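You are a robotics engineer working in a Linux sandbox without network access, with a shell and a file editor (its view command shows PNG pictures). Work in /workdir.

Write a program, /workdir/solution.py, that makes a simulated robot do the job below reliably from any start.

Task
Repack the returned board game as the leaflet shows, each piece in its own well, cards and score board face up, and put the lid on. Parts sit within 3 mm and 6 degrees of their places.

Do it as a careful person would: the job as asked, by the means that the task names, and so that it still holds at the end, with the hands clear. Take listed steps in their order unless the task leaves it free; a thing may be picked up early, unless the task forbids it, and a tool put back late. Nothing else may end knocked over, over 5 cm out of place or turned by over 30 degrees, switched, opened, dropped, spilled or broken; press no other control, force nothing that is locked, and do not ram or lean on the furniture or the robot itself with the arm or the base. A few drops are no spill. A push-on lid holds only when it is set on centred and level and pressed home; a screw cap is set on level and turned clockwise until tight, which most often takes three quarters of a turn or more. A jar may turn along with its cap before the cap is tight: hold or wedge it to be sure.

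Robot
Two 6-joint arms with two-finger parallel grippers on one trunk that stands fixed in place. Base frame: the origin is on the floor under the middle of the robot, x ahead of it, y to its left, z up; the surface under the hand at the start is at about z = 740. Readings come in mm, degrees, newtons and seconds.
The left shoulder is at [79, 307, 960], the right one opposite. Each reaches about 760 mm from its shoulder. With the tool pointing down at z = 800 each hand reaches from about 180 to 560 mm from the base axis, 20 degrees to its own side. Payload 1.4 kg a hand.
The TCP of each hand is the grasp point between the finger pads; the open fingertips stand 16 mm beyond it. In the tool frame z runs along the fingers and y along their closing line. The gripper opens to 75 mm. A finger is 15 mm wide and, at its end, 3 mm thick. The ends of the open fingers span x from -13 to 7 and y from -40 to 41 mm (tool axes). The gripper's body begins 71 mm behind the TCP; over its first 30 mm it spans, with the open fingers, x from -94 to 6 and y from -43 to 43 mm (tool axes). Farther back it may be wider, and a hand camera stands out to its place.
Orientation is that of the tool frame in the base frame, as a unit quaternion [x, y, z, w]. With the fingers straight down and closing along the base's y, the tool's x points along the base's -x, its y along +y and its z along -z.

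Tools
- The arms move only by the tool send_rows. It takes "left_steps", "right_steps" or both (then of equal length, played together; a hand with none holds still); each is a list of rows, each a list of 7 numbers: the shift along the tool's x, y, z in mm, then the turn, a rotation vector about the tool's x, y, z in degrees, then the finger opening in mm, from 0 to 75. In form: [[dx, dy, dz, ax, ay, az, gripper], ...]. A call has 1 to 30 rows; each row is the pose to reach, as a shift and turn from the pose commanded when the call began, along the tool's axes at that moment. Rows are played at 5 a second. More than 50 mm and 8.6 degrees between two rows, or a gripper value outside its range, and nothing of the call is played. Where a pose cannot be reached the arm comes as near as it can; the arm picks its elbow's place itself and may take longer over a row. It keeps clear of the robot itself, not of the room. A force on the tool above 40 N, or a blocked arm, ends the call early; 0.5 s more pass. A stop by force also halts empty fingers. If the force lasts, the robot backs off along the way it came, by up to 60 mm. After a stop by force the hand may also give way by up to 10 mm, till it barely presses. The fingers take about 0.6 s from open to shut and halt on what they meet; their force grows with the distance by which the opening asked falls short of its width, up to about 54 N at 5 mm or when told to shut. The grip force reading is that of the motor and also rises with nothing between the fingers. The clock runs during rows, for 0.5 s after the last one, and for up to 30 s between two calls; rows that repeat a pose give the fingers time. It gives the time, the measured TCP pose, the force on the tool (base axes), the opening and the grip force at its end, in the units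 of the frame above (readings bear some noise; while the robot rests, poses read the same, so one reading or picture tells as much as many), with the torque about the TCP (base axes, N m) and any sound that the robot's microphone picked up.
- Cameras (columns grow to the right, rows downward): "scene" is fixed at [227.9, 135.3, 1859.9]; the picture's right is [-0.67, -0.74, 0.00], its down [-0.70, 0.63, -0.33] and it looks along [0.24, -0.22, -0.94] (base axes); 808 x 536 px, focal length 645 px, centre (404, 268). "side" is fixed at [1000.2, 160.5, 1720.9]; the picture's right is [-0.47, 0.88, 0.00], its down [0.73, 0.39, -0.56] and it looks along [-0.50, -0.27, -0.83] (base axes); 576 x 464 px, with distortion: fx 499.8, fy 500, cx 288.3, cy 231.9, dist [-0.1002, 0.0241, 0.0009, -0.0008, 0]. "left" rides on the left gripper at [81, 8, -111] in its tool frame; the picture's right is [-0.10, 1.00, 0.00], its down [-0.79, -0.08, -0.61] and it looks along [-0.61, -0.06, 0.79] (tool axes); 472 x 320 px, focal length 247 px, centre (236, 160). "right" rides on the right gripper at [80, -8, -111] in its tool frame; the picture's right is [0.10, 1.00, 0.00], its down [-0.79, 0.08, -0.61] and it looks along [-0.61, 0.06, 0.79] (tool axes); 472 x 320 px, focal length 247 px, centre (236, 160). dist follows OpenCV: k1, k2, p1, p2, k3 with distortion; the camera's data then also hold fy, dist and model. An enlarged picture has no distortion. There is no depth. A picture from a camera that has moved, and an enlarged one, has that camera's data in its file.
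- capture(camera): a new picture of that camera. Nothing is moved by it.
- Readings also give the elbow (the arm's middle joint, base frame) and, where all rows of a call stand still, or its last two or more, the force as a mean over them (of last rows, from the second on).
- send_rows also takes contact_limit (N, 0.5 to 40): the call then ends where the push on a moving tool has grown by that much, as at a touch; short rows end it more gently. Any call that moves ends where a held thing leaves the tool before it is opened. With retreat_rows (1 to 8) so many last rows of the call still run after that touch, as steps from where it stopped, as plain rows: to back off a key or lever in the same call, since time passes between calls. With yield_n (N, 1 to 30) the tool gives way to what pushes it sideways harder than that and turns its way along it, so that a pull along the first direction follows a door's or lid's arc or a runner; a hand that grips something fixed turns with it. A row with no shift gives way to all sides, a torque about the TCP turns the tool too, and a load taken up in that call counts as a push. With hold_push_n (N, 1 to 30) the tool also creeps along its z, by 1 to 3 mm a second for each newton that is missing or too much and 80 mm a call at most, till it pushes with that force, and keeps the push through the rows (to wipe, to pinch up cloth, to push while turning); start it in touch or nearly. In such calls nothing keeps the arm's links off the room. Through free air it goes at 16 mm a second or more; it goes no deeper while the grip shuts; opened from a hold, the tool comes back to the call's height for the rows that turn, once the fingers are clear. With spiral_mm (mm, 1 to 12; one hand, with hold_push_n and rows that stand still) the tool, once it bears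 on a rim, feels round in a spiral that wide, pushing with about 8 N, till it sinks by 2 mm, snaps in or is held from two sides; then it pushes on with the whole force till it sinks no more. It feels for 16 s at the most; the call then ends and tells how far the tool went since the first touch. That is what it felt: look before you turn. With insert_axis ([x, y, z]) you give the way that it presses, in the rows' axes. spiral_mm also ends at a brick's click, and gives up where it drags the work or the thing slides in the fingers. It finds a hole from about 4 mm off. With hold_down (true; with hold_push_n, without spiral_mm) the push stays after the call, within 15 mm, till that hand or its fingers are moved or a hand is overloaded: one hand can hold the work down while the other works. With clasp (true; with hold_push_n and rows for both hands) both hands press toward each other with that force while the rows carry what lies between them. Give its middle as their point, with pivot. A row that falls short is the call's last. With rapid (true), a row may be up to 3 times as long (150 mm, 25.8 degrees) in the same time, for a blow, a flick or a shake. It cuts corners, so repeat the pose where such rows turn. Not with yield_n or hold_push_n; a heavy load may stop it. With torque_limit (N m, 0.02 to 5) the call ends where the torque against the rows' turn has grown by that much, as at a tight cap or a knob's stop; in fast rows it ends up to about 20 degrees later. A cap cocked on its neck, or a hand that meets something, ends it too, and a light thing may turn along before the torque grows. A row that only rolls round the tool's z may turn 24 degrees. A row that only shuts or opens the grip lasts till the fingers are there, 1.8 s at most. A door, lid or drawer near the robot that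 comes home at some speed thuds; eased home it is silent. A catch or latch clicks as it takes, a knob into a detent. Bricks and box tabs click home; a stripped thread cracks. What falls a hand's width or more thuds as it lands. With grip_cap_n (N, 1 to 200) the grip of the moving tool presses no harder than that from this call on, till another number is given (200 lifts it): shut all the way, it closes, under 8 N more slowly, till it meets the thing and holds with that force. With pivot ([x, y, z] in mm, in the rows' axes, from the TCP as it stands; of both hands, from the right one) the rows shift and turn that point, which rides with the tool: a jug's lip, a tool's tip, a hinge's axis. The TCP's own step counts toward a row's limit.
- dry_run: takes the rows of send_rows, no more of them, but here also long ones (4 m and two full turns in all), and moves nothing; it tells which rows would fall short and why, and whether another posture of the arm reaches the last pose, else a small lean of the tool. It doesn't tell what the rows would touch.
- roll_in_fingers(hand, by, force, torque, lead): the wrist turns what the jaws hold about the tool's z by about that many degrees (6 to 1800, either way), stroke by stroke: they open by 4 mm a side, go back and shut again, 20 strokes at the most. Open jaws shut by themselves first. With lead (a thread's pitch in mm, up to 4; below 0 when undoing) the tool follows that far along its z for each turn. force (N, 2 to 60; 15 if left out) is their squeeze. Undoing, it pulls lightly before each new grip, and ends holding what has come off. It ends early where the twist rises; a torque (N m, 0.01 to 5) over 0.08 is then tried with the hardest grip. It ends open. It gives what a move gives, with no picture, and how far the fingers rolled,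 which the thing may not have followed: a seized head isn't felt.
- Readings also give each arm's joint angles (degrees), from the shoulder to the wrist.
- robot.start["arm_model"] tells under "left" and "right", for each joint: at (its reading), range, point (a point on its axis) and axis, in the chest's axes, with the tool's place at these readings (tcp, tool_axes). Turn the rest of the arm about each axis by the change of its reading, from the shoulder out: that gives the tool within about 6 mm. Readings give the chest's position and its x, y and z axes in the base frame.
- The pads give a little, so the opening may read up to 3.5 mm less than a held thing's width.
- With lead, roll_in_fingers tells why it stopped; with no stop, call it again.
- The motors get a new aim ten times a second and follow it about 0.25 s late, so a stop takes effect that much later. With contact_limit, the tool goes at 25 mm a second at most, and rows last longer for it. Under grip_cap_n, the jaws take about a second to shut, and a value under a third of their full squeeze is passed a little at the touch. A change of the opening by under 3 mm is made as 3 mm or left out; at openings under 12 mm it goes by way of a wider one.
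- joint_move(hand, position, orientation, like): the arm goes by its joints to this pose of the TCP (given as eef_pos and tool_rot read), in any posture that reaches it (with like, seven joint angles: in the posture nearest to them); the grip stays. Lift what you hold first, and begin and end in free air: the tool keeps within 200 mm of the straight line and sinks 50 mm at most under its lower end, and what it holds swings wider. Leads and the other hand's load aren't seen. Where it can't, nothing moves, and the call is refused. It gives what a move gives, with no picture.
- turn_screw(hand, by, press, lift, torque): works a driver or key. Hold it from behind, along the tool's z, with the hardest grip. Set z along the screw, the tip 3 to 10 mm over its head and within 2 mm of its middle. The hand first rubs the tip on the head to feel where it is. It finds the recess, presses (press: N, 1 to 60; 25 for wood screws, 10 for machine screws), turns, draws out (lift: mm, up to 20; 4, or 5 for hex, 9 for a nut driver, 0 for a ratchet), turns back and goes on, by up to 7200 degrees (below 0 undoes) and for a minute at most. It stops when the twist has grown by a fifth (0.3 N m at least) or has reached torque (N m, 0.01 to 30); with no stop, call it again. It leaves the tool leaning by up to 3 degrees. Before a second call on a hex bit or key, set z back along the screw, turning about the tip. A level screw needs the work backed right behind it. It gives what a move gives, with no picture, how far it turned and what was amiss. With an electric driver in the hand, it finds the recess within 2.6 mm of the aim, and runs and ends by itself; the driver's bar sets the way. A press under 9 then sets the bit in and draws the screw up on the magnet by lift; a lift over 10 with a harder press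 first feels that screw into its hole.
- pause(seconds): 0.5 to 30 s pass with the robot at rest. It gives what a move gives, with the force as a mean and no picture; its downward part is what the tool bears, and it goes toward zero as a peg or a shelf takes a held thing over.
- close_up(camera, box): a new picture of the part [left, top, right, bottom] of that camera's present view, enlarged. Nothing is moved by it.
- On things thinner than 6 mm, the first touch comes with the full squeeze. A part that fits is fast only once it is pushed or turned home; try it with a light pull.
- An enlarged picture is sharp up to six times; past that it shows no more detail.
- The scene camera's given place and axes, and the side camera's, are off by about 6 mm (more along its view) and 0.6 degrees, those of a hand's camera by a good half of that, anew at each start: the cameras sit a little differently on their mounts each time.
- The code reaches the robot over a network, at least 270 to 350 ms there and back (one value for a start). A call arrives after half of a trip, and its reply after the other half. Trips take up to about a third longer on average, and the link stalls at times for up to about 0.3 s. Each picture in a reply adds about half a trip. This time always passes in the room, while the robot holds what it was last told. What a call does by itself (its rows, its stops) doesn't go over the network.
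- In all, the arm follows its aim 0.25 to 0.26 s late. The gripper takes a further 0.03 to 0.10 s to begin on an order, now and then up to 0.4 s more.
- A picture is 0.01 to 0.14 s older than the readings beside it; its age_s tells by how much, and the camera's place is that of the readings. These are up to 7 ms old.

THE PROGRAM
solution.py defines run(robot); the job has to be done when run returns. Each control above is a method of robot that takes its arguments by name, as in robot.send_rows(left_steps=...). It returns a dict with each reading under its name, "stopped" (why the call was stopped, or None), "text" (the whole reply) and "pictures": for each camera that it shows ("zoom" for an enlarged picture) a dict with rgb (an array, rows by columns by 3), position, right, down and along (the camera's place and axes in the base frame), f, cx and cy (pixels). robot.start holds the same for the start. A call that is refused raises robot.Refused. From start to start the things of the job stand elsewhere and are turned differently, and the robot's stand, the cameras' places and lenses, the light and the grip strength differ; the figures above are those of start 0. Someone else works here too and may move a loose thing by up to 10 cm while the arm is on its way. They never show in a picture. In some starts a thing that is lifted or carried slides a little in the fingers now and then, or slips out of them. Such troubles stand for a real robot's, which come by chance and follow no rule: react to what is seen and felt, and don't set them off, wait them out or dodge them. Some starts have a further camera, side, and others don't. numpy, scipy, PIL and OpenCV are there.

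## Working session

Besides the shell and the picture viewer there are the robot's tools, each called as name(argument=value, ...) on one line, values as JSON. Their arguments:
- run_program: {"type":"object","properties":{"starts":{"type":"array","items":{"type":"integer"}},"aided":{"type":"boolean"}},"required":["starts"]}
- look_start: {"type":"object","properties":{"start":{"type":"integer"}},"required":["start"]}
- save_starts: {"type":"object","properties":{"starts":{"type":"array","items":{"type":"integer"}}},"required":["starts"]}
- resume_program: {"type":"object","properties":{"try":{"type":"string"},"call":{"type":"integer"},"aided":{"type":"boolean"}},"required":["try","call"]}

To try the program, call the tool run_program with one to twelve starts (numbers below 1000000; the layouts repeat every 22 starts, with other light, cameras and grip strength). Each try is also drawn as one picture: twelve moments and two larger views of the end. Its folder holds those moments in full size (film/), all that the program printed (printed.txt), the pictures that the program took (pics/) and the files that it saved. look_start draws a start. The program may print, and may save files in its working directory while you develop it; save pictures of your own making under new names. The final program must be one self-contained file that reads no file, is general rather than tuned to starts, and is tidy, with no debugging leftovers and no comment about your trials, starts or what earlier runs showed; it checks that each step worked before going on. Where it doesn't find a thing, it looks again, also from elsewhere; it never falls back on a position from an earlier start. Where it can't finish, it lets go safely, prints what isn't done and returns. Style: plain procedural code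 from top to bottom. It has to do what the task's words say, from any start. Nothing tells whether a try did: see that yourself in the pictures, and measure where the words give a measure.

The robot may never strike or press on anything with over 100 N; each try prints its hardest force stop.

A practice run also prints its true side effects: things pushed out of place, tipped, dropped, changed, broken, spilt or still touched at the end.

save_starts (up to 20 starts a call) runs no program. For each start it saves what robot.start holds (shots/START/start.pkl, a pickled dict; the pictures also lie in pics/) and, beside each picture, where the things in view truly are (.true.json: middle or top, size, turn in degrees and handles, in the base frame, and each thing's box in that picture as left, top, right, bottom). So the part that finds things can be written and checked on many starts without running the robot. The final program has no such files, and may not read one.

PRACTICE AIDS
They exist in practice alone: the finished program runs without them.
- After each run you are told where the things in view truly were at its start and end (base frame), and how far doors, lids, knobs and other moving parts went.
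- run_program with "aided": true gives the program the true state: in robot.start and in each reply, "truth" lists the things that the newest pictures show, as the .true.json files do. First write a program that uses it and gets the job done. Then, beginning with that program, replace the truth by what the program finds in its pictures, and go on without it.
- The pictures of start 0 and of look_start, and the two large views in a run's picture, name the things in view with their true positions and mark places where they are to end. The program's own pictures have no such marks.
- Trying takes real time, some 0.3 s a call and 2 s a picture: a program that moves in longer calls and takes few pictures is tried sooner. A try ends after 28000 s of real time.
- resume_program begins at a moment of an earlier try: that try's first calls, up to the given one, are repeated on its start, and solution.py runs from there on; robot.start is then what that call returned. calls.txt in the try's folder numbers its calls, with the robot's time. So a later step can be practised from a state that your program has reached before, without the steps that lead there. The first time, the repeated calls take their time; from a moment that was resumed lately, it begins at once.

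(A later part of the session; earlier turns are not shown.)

```bash
cd /workdir && ls && wc -l src/*.py dev/*.py && cat src/p0_head.py src/p1_arm.py
```

```text
dev
pics
runs
shots
solution.py
src
start0
v
    99 src/p0_head.py
   106 src/p1_arm.py
   156 src/p2_things.py
   145 src/p3_belief.py
   327 src/p4_sight.py
   242 src/p5_motion.py
   204 src/p6_search.py
   116 src/p7_plan.py
   237 src/p8_pieces.py
   322 src/p9_box.py
    55 src/pz_run.py
    67 dev/base.py
    10 dev/build.py
    26 dev/dbg.py
    51 dev/exp_clasp.py
    40 dev/fake.py
    30 dev/geo1.py
     6 dev/h18.py
    24 dev/kin0.py
    18 dev/lay.py
    12 dev/mont.py
    25 dev/o1.py
    21 dev/o2.py
    25 dev/o3.py
    13 dev/o4.py
    14 dev/o5.py
    13 dev/o6.py
    14 dev/o7.py
    41 dev/o8.py
    15 dev/o9.py
    13 dev/plot.py
     7 dev/rep.py
    13 dev/run_a.py
    13 dev/run_b.py
    13 dev/t1.py
    23 dev/t2.py
    47 dev/t3.py
     9 dev/t4.py
    25 dev/t5.py
    34 dev/t6.py
    10 dev/tab.py
    20 dev/truecam.py
   107 dev/vis0.py
  2808 total
"""Repack a board game as its leaflet shows and put the lid on.

The program finds the things in the pictures, measures how far the arms and
cameras lie from their readings, pulls the box within reach of both hands, sets
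each piece into its well under the eye of the hand camera, and lifts the lid on
between both hands. Every step is checked, and is done again if it went wrong.

Lengths are in mm and angles in radians. Poses are 4x4 matrices.
"""
from types import SimpleNamespace as Record

import cv2
import numpy as np
from numpy.linalg import inv, norm
from scipy.linalg import block_diag
from scipy.spatial.transform import Rotation

DEG = np.pi / 180
TABLE = 740.0
HANDS = {"left": 1, "right": -1}
X, Y, Z = 0, 1, 2


class Trouble(Exception):
    """A step did not work out: let go, look again and start it afresh."""


# ---------------------------------------------------------------- geometry

def shift(x=0.0, y=0.0, z=0.0):
    pose = np.eye(4)
    pose[:3, 3] = x, y, z
    return pose


def turn(axis, angle):
    """The pose, or stack of poses, that turns about an axis."""
    angle = np.asarray(angle, float)
    pose = np.tile(np.eye(4), angle.shape + (1, 1))
    i, j = (axis + 1) % 3, (axis + 2) % 3
    pose[..., i, i] = pose[..., j, j] = np.cos(angle)
    pose[..., j, i] = np.sin(angle)
    pose[..., i, j] = -np.sin(angle)
    return pose


def on_table(x, y, yaw=0.0):
    return shift(x, y, TABLE) @ turn(Z, yaw)


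def raised(pose, height):
    return shift(z=height) @ pose


def carry(pose, points):
    """Points of a frame, as seen from outside it."""
    return np.asarray(points, float) @ np.swapaxes(pose[..., :3, :3], -1, -2) + pose[..., None, :3, 3]


def as_step(pose):
    """A pose as six numbers: its shift and its rotation vector."""
    return np.r_[pose[:3, 3], Rotation.from_matrix(pose[:3, :3]).as_rotvec()]


def as_pose(step):
    pose = shift(*step[:3])
    pose[:3, :3] = Rotation.from_rotvec(step[3:]).as_matrix()
    return pose


def adjoint(pose):
    """Carries a small step from inside a frame to outside it."""
    axes = pose[:3, :3]
    return np.block([[axes, np.cross(pose[:3, 3], axes.T).T], [np.zeros((3, 3)), axes]])


def between(start, end, mm, degrees):
    """Poses on the straight way from start (left out) to end, in steps no longer than given."""
    step = as_step(inv(start) @ end)
    count = int(max(1, np.ceil(norm(step[:3]) / mm), np.ceil(norm(step[3:]) / (degrees * DEG))))
    return [start @ as_pose(step * k / count) for k in range(1, count + 1)]


def yaw_of(pose):
    return np.arctan2(-pose[0, 1], pose[1, 1])


def wrapped(angle):
    return (angle + np.pi) % (2 * np.pi) - np.pi


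def ramp(value, zero, one):
    return np.clip((value - zero) / (one - zero), 0, 1)


def around(count, span=2 * np.pi):
    return np.arange(count) * span / count


# ---------------------------------------------------------------- the arms

DOWN = np.diag([-1.0, 1, -1, 1])
UPPER_ARM, FOREARM, FOREARM_RISE, WRIST_LINK = 264.0, 245.0, 60.0, 74.0
WRIST_TO_TCP = np.array([-44.0, 0, -166.3])
JOINT_AXES = (Z, Y, Y, Y, X, Z)
JOINT_LOW = np.array([-148, -88, 22, -88, 2, -118]) * DEG
JOINT_HIGH = np.array([173, 118, 175, 88, 178, 118]) * DEG
EASY_MARGIN = np.array([20, 15, 30, 15, 20, 20])
PARKED = np.array([-80, -5, 100, 85, 90, 0]) * DEG
LINK_MASSES = ((1, (0, 0, 132), 1.24), (2, (120, 0, 55), 0.85), (3, (0, 0, -50), 0.46),
               (4, (0, 0, -20), 0.35), (5, (-5, 0, -70), 0.65))

# A finger in slices across the tool's z: z, least x, and thickness.
FINGER = np.array([(16, -4.5, 2.9), (0, -18.5, 5.4), (-12, -25.6, 7.4), (-39, -60, 17), (-52, -94, 23), (-70, -94, 23)])
FINGER_FRONT = 6.5
PAD = np.array([0.0, 0, 10])


def shoulder(hand):
    return np.array([60.0, 300 * HANDS[hand], 960])


def joint_signs(hand):
    return np.array([-HANDS[hand], 1, 1, 1, HANDS[hand], HANDS[hand]])


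def link_poses(hand, joints):
    """The frames of the six joints and, last, of the tool."""
    angles = (joints - np.array([0, 0, 90, 90, 90, 0]) * DEG) * joint_signs(hand)
    links = (shoulder(hand), (20, 0, 0), (0, 0, UPPER_ARM), (FOREARM, 0, FOREARM_RISE), (0, 0, -WRIST_LINK), (0, 0, 0))
    poses = [np.eye(4)]
    for link, axis, angle in zip(links, JOINT_AXES, angles):
        poses.append(poses[-1] @ shift(*link) @ turn(axis, angle))
    return poses[1:] + [poses[-1] @ shift(*WRIST_TO_TCP) @ DOWN]


def tool_at(hand, joints):
    return link_poses(hand, joints)[-1]


def joints_for(hand, tool):
    """The joint angles for a tool pose or a stack of them; nan where the arm is too short."""
    flange = tool @ DOWN
    wrist = tool[..., :3, 3] - flange[..., :3, :3] @ WRIST_TO_TCP - shoulder(hand)
    bearing = np.arctan2(wrist[..., 1], wrist[..., 0])
    local = turn(Z, -bearing) @ flange
    pitch = np.arctan2(local[..., 0, 2], local[..., 2, 2])
    lean = np.arcsin(np.clip(-local[..., 1, 2], -1, 1))
    roll = np.arctan2(local[..., 1, 0], local[..., 1, 1])
    out = np.hypot(wrist[..., 0], wrist[..., 1]) - 20 + WRIST_LINK * np.sin(pitch)
    up = wrist[..., 2] + WRIST_LINK * np.cos(pitch)
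    forearm = np.hypot(FOREARM, FOREARM_RISE)
    cosine = (out ** 2 + up ** 2 - UPPER_ARM ** 2 - forearm ** 2) / (2 * UPPER_ARM * forearm)
    bend = np.arccos(np.where(np.abs(cosine) <= 1, cosine, np.nan))
    second = np.arctan2(out, up) - np.arctan2(forearm * np.sin(bend), UPPER_ARM + forearm * np.cos(bend))
    third = bend + np.arctan2(FOREARM_RISE, FOREARM)
    side = HANDS[hand]
    return np.stack([-side * bearing, second, third, pitch + np.pi - second - third,
                     np.pi / 2 + side * lean, side * roll], -1)


def stand_gap(hand, tools):
    """How far tool poses are from those that the robot refuses as too near its own stand."""
    points = carry(tools, [(80, 0, -111), (-44, 0, -166), (-44, 0, -95), (0, 0, 0), (-80, 0, -60)])
    shelf = norm(np.maximum(points[..., ::2] - (182, 869), 0), axis=-1)
    foot = np.hypot(norm(points[..., :2] - shoulder(hand)[:2], axis=-1), np.maximum(points[..., 2] - 988, 0)) - 76
    return (np.minimum(shelf, foot) - (2, 11, 56, 9, 4)).min(-1)


def weight_torques(hand, joints):
    """What the arm's own weight puts on each joint, in N m."""
    poses = link_poses(hand, joints)
    torques = np.zeros(6)
    for link, point, mass in LINK_MASSES:
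        middle = carry(poses[link], [point])[0]
        for j in range(link + 1):
            lever, axis = (middle - poses[j][:3, 3]) / 1000, poses[j][:3, JOINT_AXES[j]]
            torques[j] += 9.81 * mass * (axis[1] * lever[0] - axis[0] * lever[1])
    return torques * joint_signs(hand)


def finger_piece(slices, side, opening):
    return np.array([(x, side * (opening / 2 + y), z)
                     for z, back, thick in slices for x in (back, FINGER_FRONT) for y in (0, thick)])


def hand_pieces(opening):
    """The hand as convex pieces, the two fingertips first."""
    fingers = [finger_piece(slices, side, opening) for slices in (FINGER[:3], FINGER[2:]) for side in (1, -1)]
    return fingers + [shift(-46, 0, -90)[:3, 3] + block(108, 124, 44)]


def hand_points(opening):
    """Balls that cover the hand where it could touch something: rows of x, y, z and radius."""
    heights = np.r_[16:-20:-3.0, -20:-53:-6.0]
    back, thick = (np.interp(-heights, -FINGER[:, 0], FINGER[:, k]) for k in (1, 2))
    balls = [(x, side * (opening / 2 + y), z, 0) for z, b, t in zip(heights, back, thick)
             for side in (1, -1) for x in (b, FINGER_FRONT) for y in (0, t)]
    balls += [(x, side * (opening / 2 + y), z, 0) for side in (1, -1)
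              for x, y, z in ((1, 1, 16), (-76, 0, -46), (-76, 20, -46), (-94, 0, -52), (-94, 23, -52))]
    balls += [(x, y, -80, 10) for x in (-88, -58, -30, 0) for y in (-52, -26, 0, 26, 52)]
    balls += [(80, 0, -113, 16), (50, 0, -122, 12), (20, 0, -130, 12), (-44, 0, -130, 50), (-44, 0, -185, 45)]
    return np.array(balls)
```

```bash
cd /workdir && cat src/p2_things.py src/p3_belief.py
```

```text
# ---------------------------------------------------------------- the game

BOX_X, BOX_Y, BOX_TOP, WALL = 110.0, 75.0, 48.0, 2.0
INSERT_TOP, FENCE_TOP, WELL_GAP = 22.0, 45.0, 1.2
LID_SIZE = np.array([226.0, 156, 32])
EVERY_WAY = turn(Z, around(24))


def block(x, y, z, rounding=0.0):
    """The corner points of a block about the origin."""
    corners = np.array([(i, j, k) for i in (-1, 1) for j in (-1, 1) for k in (-1, 1)])
    if not rounding:
        return corners * (x / 2, y / 2, z / 2)
    ways = np.array([(i, j, k) for i in range(3) for j in range(3) for k in range(3)][1:], float)
    ways = np.unique(np.round(ways / norm(ways, axis=1)[:, None], 3), axis=0)
    return (corners[:, None] * (np.array([x, y, z]) / 2 - rounding + rounding * ways)).reshape(-1, 3)


def lathe(profile):
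    """The points of a round body, from pairs of radius and height."""
    angles = around(40)
    return np.vstack([np.c_[r * np.cos(angles), r * np.sin(angles), np.full(40, z)] for r, z in profile])


def new_thing(name, size, parts, **more):
    """Parts are convex and make the outline; marks are flat colours on top of them.

    Rests are the ways in which the thing lies on a table, turns the ways in which it looks the same.
    A grip is the tool's pose in the thing's frame with the width between the pads.
    """
    size = np.array(size, float)
    thing = Record(name=name, size=size, parts=parts, marks=[], solids=[(np.zeros(3), size / 2)],
                   rests=[shift(z=size[2] / 2)], turns=np.eye(4)[None], grips=[], seat=None, rim=INSERT_TOP,
                   found=False, holder=None, packed=False, tries=0)
    thing.__dict__.update(more)
    thing.round = len(thing.turns) >= len(EVERY_WAY)
    return thing


def grips(height, widths, tilts=(-20, -10, 0, 10, 20, 32, 42, 49, 54.5, 58.5)):
    """Grips with the pads at a height, for each pair of yaw and width and each tilt."""
    return [(shift(z=height) @ turn(Z, yaw * DEG) @ turn(Y, -tilt * DEG) @ DOWN @ shift(*-PAD), width)
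            for yaw, width in widths for tilt in tilts]


def new_cards(colour, x):
    return new_thing(colour + " cards", (66, 45, 18), [(block(66, 45, 18, 0.8), colour)], seat=shift(x, 32, 24),
                     turns=turn(Z, around(2)), grips=grips(5, [(0, 45), (90, 66)]))


def new_tub():
    parts = [(lathe([(18, 5.6), (18, 11.8), (16.8, 13)]), "yellow"), (lathe([(17, -13), (17.8, -12), (17.8, 5.6)]), "grey")]
    return new_thing("tub", (36, 36, 26), parts, seat=shift(78, 32, 17), turns=EVERY_WAY, grips=grips(9.5, [(0, 36)]))


def new_timer():
    caps = [(lathe([(11, 28 * s), (11, 34.3 * s), (10.3, 35 * s)]), "mint") for s in (1, -1)]
    lying = turn(Y, 90 * DEG)
    lying_grips = [(shift(-2.5) @ pose, width) for pose, width in grips(0, [(0, 21)], (70, 80, 90, 100, 110, 122, 134, 144))]
    return new_thing("timer", (22, 22, 70), caps + [(lathe([(10, -28), (10, 28)]), None)],
                     rests=[shift(z=35), raised(lying, 11)], seat=shift(62, -17, 21) @ lying,
                     turns=np.concatenate([EVERY_WAY, EVERY_WAY @ turn(Y, np.pi)]),
                     grips=grips(0, [(0, 21)], (54, 58)) + grips(20, [(0, 21)]) + lying_grips)


def new_die(name, x):
    return new_thing(name, (18, 18, 18), [(block(18, 18, 18, 1.7), "red")], seat=shift(x, -50, 21),
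                     turns=turn(Z, around(4)), grips=grips(5, [(0, 18)]),
                     marks=[(lathe([(1.9, 9)]) + (4.7 * i, 4.7 * j, 0), "white")
                            for i, j in ((0, 0), (1, 1), (1, -1), (-1, 1), (-1, -1))])


def new_pawn(colour, x):
    head = [(7 * np.sin(a), 8.6 - 7.4 * np.cos(a)) for a in np.linspace(0.3, np.pi, 12)]
    profiles = [[(8.8, -16), (9, -12), (8.4, -10.5), (6.4, -7)], [(6.4, -7), (5.1, -3)], [(5.1, -3), (4.4, 4)], head]
    return new_thing(colour + " pawn", (18, 18, 32), [(lathe(p), colour) for p in profiles], seat=shift(x, -43, 23),
                     rests=[shift(z=16), raised(turn(Y, 96 * DEG), 7.6)], turns=EVERY_WAY,
                     grips=grips(9, [(0, 14)]))


def new_board():
    stripes = [(block(188, 8, 0) + (0, y, 6), colour)
               for y, colour in ((15, "red"), (5, "yellow"), (-5, "green"), (-15, "blue"))]
    return new_thing("score board", (200, 50, 12), [(block(200, 50, 12, 0.8), "tan")], marks=stripes,
                     seat=shift(0, 32, 39), rim=FENCE_TOP, grips=grips(3.5, [(0, 50), (180, 50)]))


def new_lid():
    marks = [(block(226, 84, 0) + (0, 36, 16), "tan"), (block(226, 72, 0) + (0, -42, 16), "teal")]
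    return new_thing("lid", LID_SIZE, [(block(*LID_SIZE), "teal"), (block(226, 156, 0) + (0, 0, 16), "tan")], marks=marks,
                     seat=shift(z=BOX_TOP + WALL - LID_SIZE[2] / 2), rim=BOX_TOP)


def new_box():
    """The box's frame lies in the middle of its floor, y towards the wells of the cards."""
    solids = [((0, 0, INSERT_TOP / 2), (BOX_X - WALL, BOX_Y - WALL, INSERT_TOP / 2))]
    for s in (1, -1):
        solids += [((s * (BOX_X - 1), 0, BOX_TOP / 2), (1, BOX_Y, BOX_TOP / 2)),
                   ((0, s * (BOX_Y - 1), BOX_TOP / 2), (BOX_X, 1, BOX_TOP / 2)),
                   ((s * 104, 32, 34), (3, 31, 12)),
                   ((s * 98, 3.8, 34), (8, 2.6, 12)), ((s * 98, 60.2, 34), (8, 2.6, 12))]
    shell = block(2 * BOX_X, 2 * BOX_Y, BOX_TOP) + (0, 0, BOX_TOP / 2)
    walls = [(x, s * (BOX_Y - 1), 0) for s in (1, -1) for x in (-60, 0, 60)] + [(s * (BOX_X - 1), -35, 90) for s in (1, -1)]
    pinches = [(shift(x, y) @ pose, width) for x, y, yaw in walls
               for pose, width in grips(38, [(yaw, WALL), (yaw + 180, WALL)], (-15, 0, 15, 30, 45))]
    return new_thing("box", (2 * BOX_X, 2 * BOX_Y, BOX_TOP), [(shell, "teal")], rests=[np.eye(4)], grips=pinches,
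                     solids=[(np.array(middle, float), np.array(half, float)) for middle, half in solids])


def new_pieces():
    """What goes into the box, in the leaflet's order."""
    pawns = [new_pawn(colour, x) for colour, x in (("green", -85), ("red", -54), ("blue", -23), ("yellow", 8))]
    return [new_cards("orange", -64), new_cards("purple", 14), new_tub(), new_timer(),
            new_die("first die", 46), new_die("second die", 82), *pawns, new_board()]


def nearest_turn(thing, pose, like):
    """Of the poses in which a thing looks just as it does at one, that which is turned most like another."""
    poses = pose @ thing.turns
    return poses[np.argmax((poses[:, :3, :3] * like[:3, :3]).sum((1, 2)))]


def extent(thing, pose):
    """The least and the greatest coordinates of a thing at a pose."""
    points = carry(pose, np.vstack([points for points, _ in thing.parts]))
    return points.min(0), points.max(0)


def rectangle_edge(x, y, z, half_x, half_y):
    """Points round a level rectangle, each with its outward direction."""
    rows = []
    for out, along, depth, length in (((1, 0), (0, 1), half_x, half_y), ((0, 1), (1, 0), half_y, half_x)):
        places = np.linspace(3 - length, length - 3, int(length / 2) + 1)
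        rows += [(x + s * depth * out[0] + t * along[0], y + s * depth * out[1] + t * along[1], z,
                  s * out[0], s * out[1], 0) for s in (1, -1) for t in places]
    return np.array(rows)


def box_edges(pieces):
    """Edge points of the box, and their kinds: 0 a well's rim, 1 the wall's foot inside,
    2 and 3 the wall's top inside and outside, 4 the wall's foot outside."""
    wells = []
    for piece in pieces[:-1]:
        low, high = extent(piece, piece.seat)
        (x, y, _), (half_x, half_y, _) = (low + high) / 2, (high - low) / 2 + WELL_GAP
        if piece.round and piece.seat[2, 2] > 0.5:
            angles = around(int(2 * half_x) + 4)
            out = np.c_[np.cos(angles), np.sin(angles), 0 * angles]
            wells.append(np.c_[out * half_x + (x, y, INSERT_TOP), out])
        else:
            wells.append(rectangle_edge(x, y, INSERT_TOP, half_x, half_y))
    groups = [np.vstack(wells)] + [rectangle_edge(0, 0, z, BOX_X - inset, BOX_Y - inset)
                                   for z, inset in ((INSERT_TOP, WALL), (BOX_TOP, WALL), (BOX_TOP, 0), (0, 0))]
    return np.vstack(groups), np.concatenate([np.full(len(group), k) for k, group in enumerate(groups)])


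# ---------------------------------------------------------------- what is known
# One Kalman filter holds the errors of the arms and the cameras and the poses of the things.

OFFSET_SPREAD = np.array([1, 1, 1, 3, 3, 3]) * DEG
SAG = np.array([0, 0.07, 0.07, 0.7, 0.7, 0.3]) * DEG
LASH = np.array([0.15, 0.06, 0.03, 0.05, 0.09, 0.05]) * DEG
PLAY_SPREAD = np.array([0.11, 0.08, 0.08, 0.13, 0.13, 0.13]) * DEG


def spread(mm, degrees):
    return np.r_[np.broadcast_to(mm, 3), np.broadcast_to(degrees, 3) * DEG]


def flat_spread(mm, degrees):
    """The doubt about a thing that lies on the table."""
    return spread((mm, mm, 0.2), (0.1, 0.1, degrees))


def add_unknown(w, name, value, doubt):
    w.value[name], w.index[name] = value, slice(len(w.cov), len(w.cov) + 6)
    w.cov = block_diag(w.cov, np.diag(doubt ** 2))


def picture_pose(picture):
    pose = shift(*picture["position"])
    axes = np.stack([picture["right"], picture["down"], picture["along"]], 1)
    pose[:3, :3] = Rotation.from_matrix(axes).as_matrix()
    return pose


def read_pose(reply, hand):
    pose = shift(*reply[hand + "_eef_pos"])
    pose[:3, :3] = Rotation.from_quat(reply[hand + "_tool_rot"]).as_matrix()
    return pose


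def new_world(robot):
    w = Record(robot=robot, value={}, index={}, cov=np.zeros((0, 0)), arms={}, tints={}, box=new_box(),
               lid=new_lid(), pieces=new_pieces(), leaflet=None, overview=None, work_yaw=None,
               calibrated=False, clasped=False)
    w.things = [w.box, w.lid] + w.pieces
    w.box.edges, w.box.kinds = box_edges(w.pieces)
    w.box.marks = [(block(2 * (BOX_X - WALL), 2 * (BOX_Y - WALL), 0) + (0, 0, INSERT_TOP), "grey")]
    pictures = robot.start["pictures"]
    for hand in HANDS:
        pose = read_pose(robot.start, hand)
        mount = inv(pose) @ picture_pose(pictures[hand])
        w.arms[hand] = Record(command=pose, joints=joints_for(hand, pose), mount=mount, opening=75.0,
                              width=robot.start[hand + "_gripper_width"], lead=np.zeros(6), parked=False)
        add_unknown(w, hand + " offset", np.zeros(6), OFFSET_SPREAD)
        add_unknown(w, hand + " sag", SAG.copy(), 0.6 * SAG + 1e-6)
        add_unknown(w, hand + " lash", LASH.copy(), np.full(6, 0.06 * DEG))
        add_unknown(w, hand + " base", shift(*shoulder(hand)), spread(4, 0.5))
        add_unknown(w, hand + " play", np.zeros(6), PLAY_SPREAD)
        add_unknown(w, hand, mount, spread(4, 0.4))
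    add_unknown(w, "scene", picture_pose(pictures["scene"]), spread((5, 5, 8), 0.6))
    for thing in w.things:
        add_unknown(w, thing.name, np.eye(4), np.ones(6))
    w.first_cov = w.cov.copy()
    return w


def note_joints(w, hand, joints):
    """Takes in a new reading; the more a joint has turned, the less is known of its play."""
    arm, at = w.arms[hand], w.index[hand + " play"]
    keep = 0.97 * np.exp(-np.abs(joints - arm.joints) / (0.8 * DEG))
    arm.lead = np.clip(arm.lead + (joints - arm.joints) / (0.2 * DEG), -1, 1)
    arm.joints = joints
    w.value[hand + " play"] *= keep
    w.cov[at] *= keep[:, None]
    w.cov[:, at] *= keep
    w.cov[at, at] += np.diag((1 - keep ** 2) * PLAY_SPREAD ** 2)


def joint_error(w, hand, joints):
    return w.value[hand + " offset"] + w.value[hand + " sag"] * weight_torques(hand, joints)


def tool_belief(w, hand):
    """The tool's true pose, and how it changes with the unknowns."""
    read, lead = w.arms[hand].joints, w.arms[hand].lead
    loose = w.value[hand + " play"] - w.value[hand + " lash"] * lead
    poses = link_poses(hand, read + joint_error(w, hand, read) + loose)
    by_joint = np.stack([adjoint(inv(poses[-1]) @ pose)[:, 3 + axis] for pose, axis in zip(poses, JOINT_AXES)], 1)
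    by_joint *= joint_signs(hand)
    slope = np.zeros((6, len(w.cov)))
    slope[:, w.index[hand + " offset"]] = slope[:, w.index[hand + " play"]] = by_joint
    slope[:, w.index[hand + " sag"]] = by_joint * weight_torques(hand, read)
    slope[:, w.index[hand + " lash"]] = -by_joint * lead
    from_base = shift(*-shoulder(hand)) @ poses[-1]
    slope[:, w.index[hand + " base"]] = adjoint(inv(from_base))
    return w.value[hand + " base"] @ from_base, slope


def belief(w, name, holder):
    """The pose of a camera or thing, which may ride on a hand, and how it changes with the unknowns."""
    base, slope = tool_belief(w, holder) if holder else (np.eye(4), np.zeros((6, len(w.cov))))
    if name is None:
        return base, slope
    slope = adjoint(inv(w.value[name])) @ slope
    slope[:, w.index[name]] += np.eye(6)
    return base @ w.value[name], slope


def tool_pose(w, hand):
    return tool_belief(w, hand)[0]


def camera_belief(w, camera):
    return belief(w, camera, camera if camera in HANDS else None)


def pose_of(w, thing):
    return belief(w, thing.name, thing.holder)[0] if thing.holder else w.value[thing.name]


def loosen(w, thing, doubt):
    """Adds doubt about a thing's pose, along the axes of its holder or else of the base."""
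    axes, at = w.value[thing.name][:3, :3], w.index[thing.name]
    inward = block_diag(axes.T, axes.T)
    inward[5] *= 0.01 if thing.round else 1
    w.cov[at, at] += inward @ np.diag(doubt ** 2) @ inward.T


def suppose(w, thing, pose, doubt, holder=None):
    """Forgets what was known of a thing and takes it to be at a pose."""
    at = w.index[thing.name]
    w.cov[at] = w.cov[:, at] = 0
    w.value[thing.name] = inv(tool_pose(w, holder)) @ pose if holder else pose.copy()
    thing.found, thing.holder = True, holder
    loosen(w, thing, doubt)


def learn(w, slope, prior, step, information):
    """Takes in a fitted step of a relative pose, with the information that the picture gave on it."""
    weight = inv(prior)
    gain = w.cov @ slope.T
    change = gain @ weight @ step
    w.cov -= gain @ (weight - weight @ inv(information + weight) @ weight) @ gain.T
    w.cov = (w.cov + w.cov.T) / 2
    for name, at in w.index.items():
        value = w.value[name]
        w.value[name] = value + change[at] if value.ndim == 1 else value @ as_pose(change[at])
```

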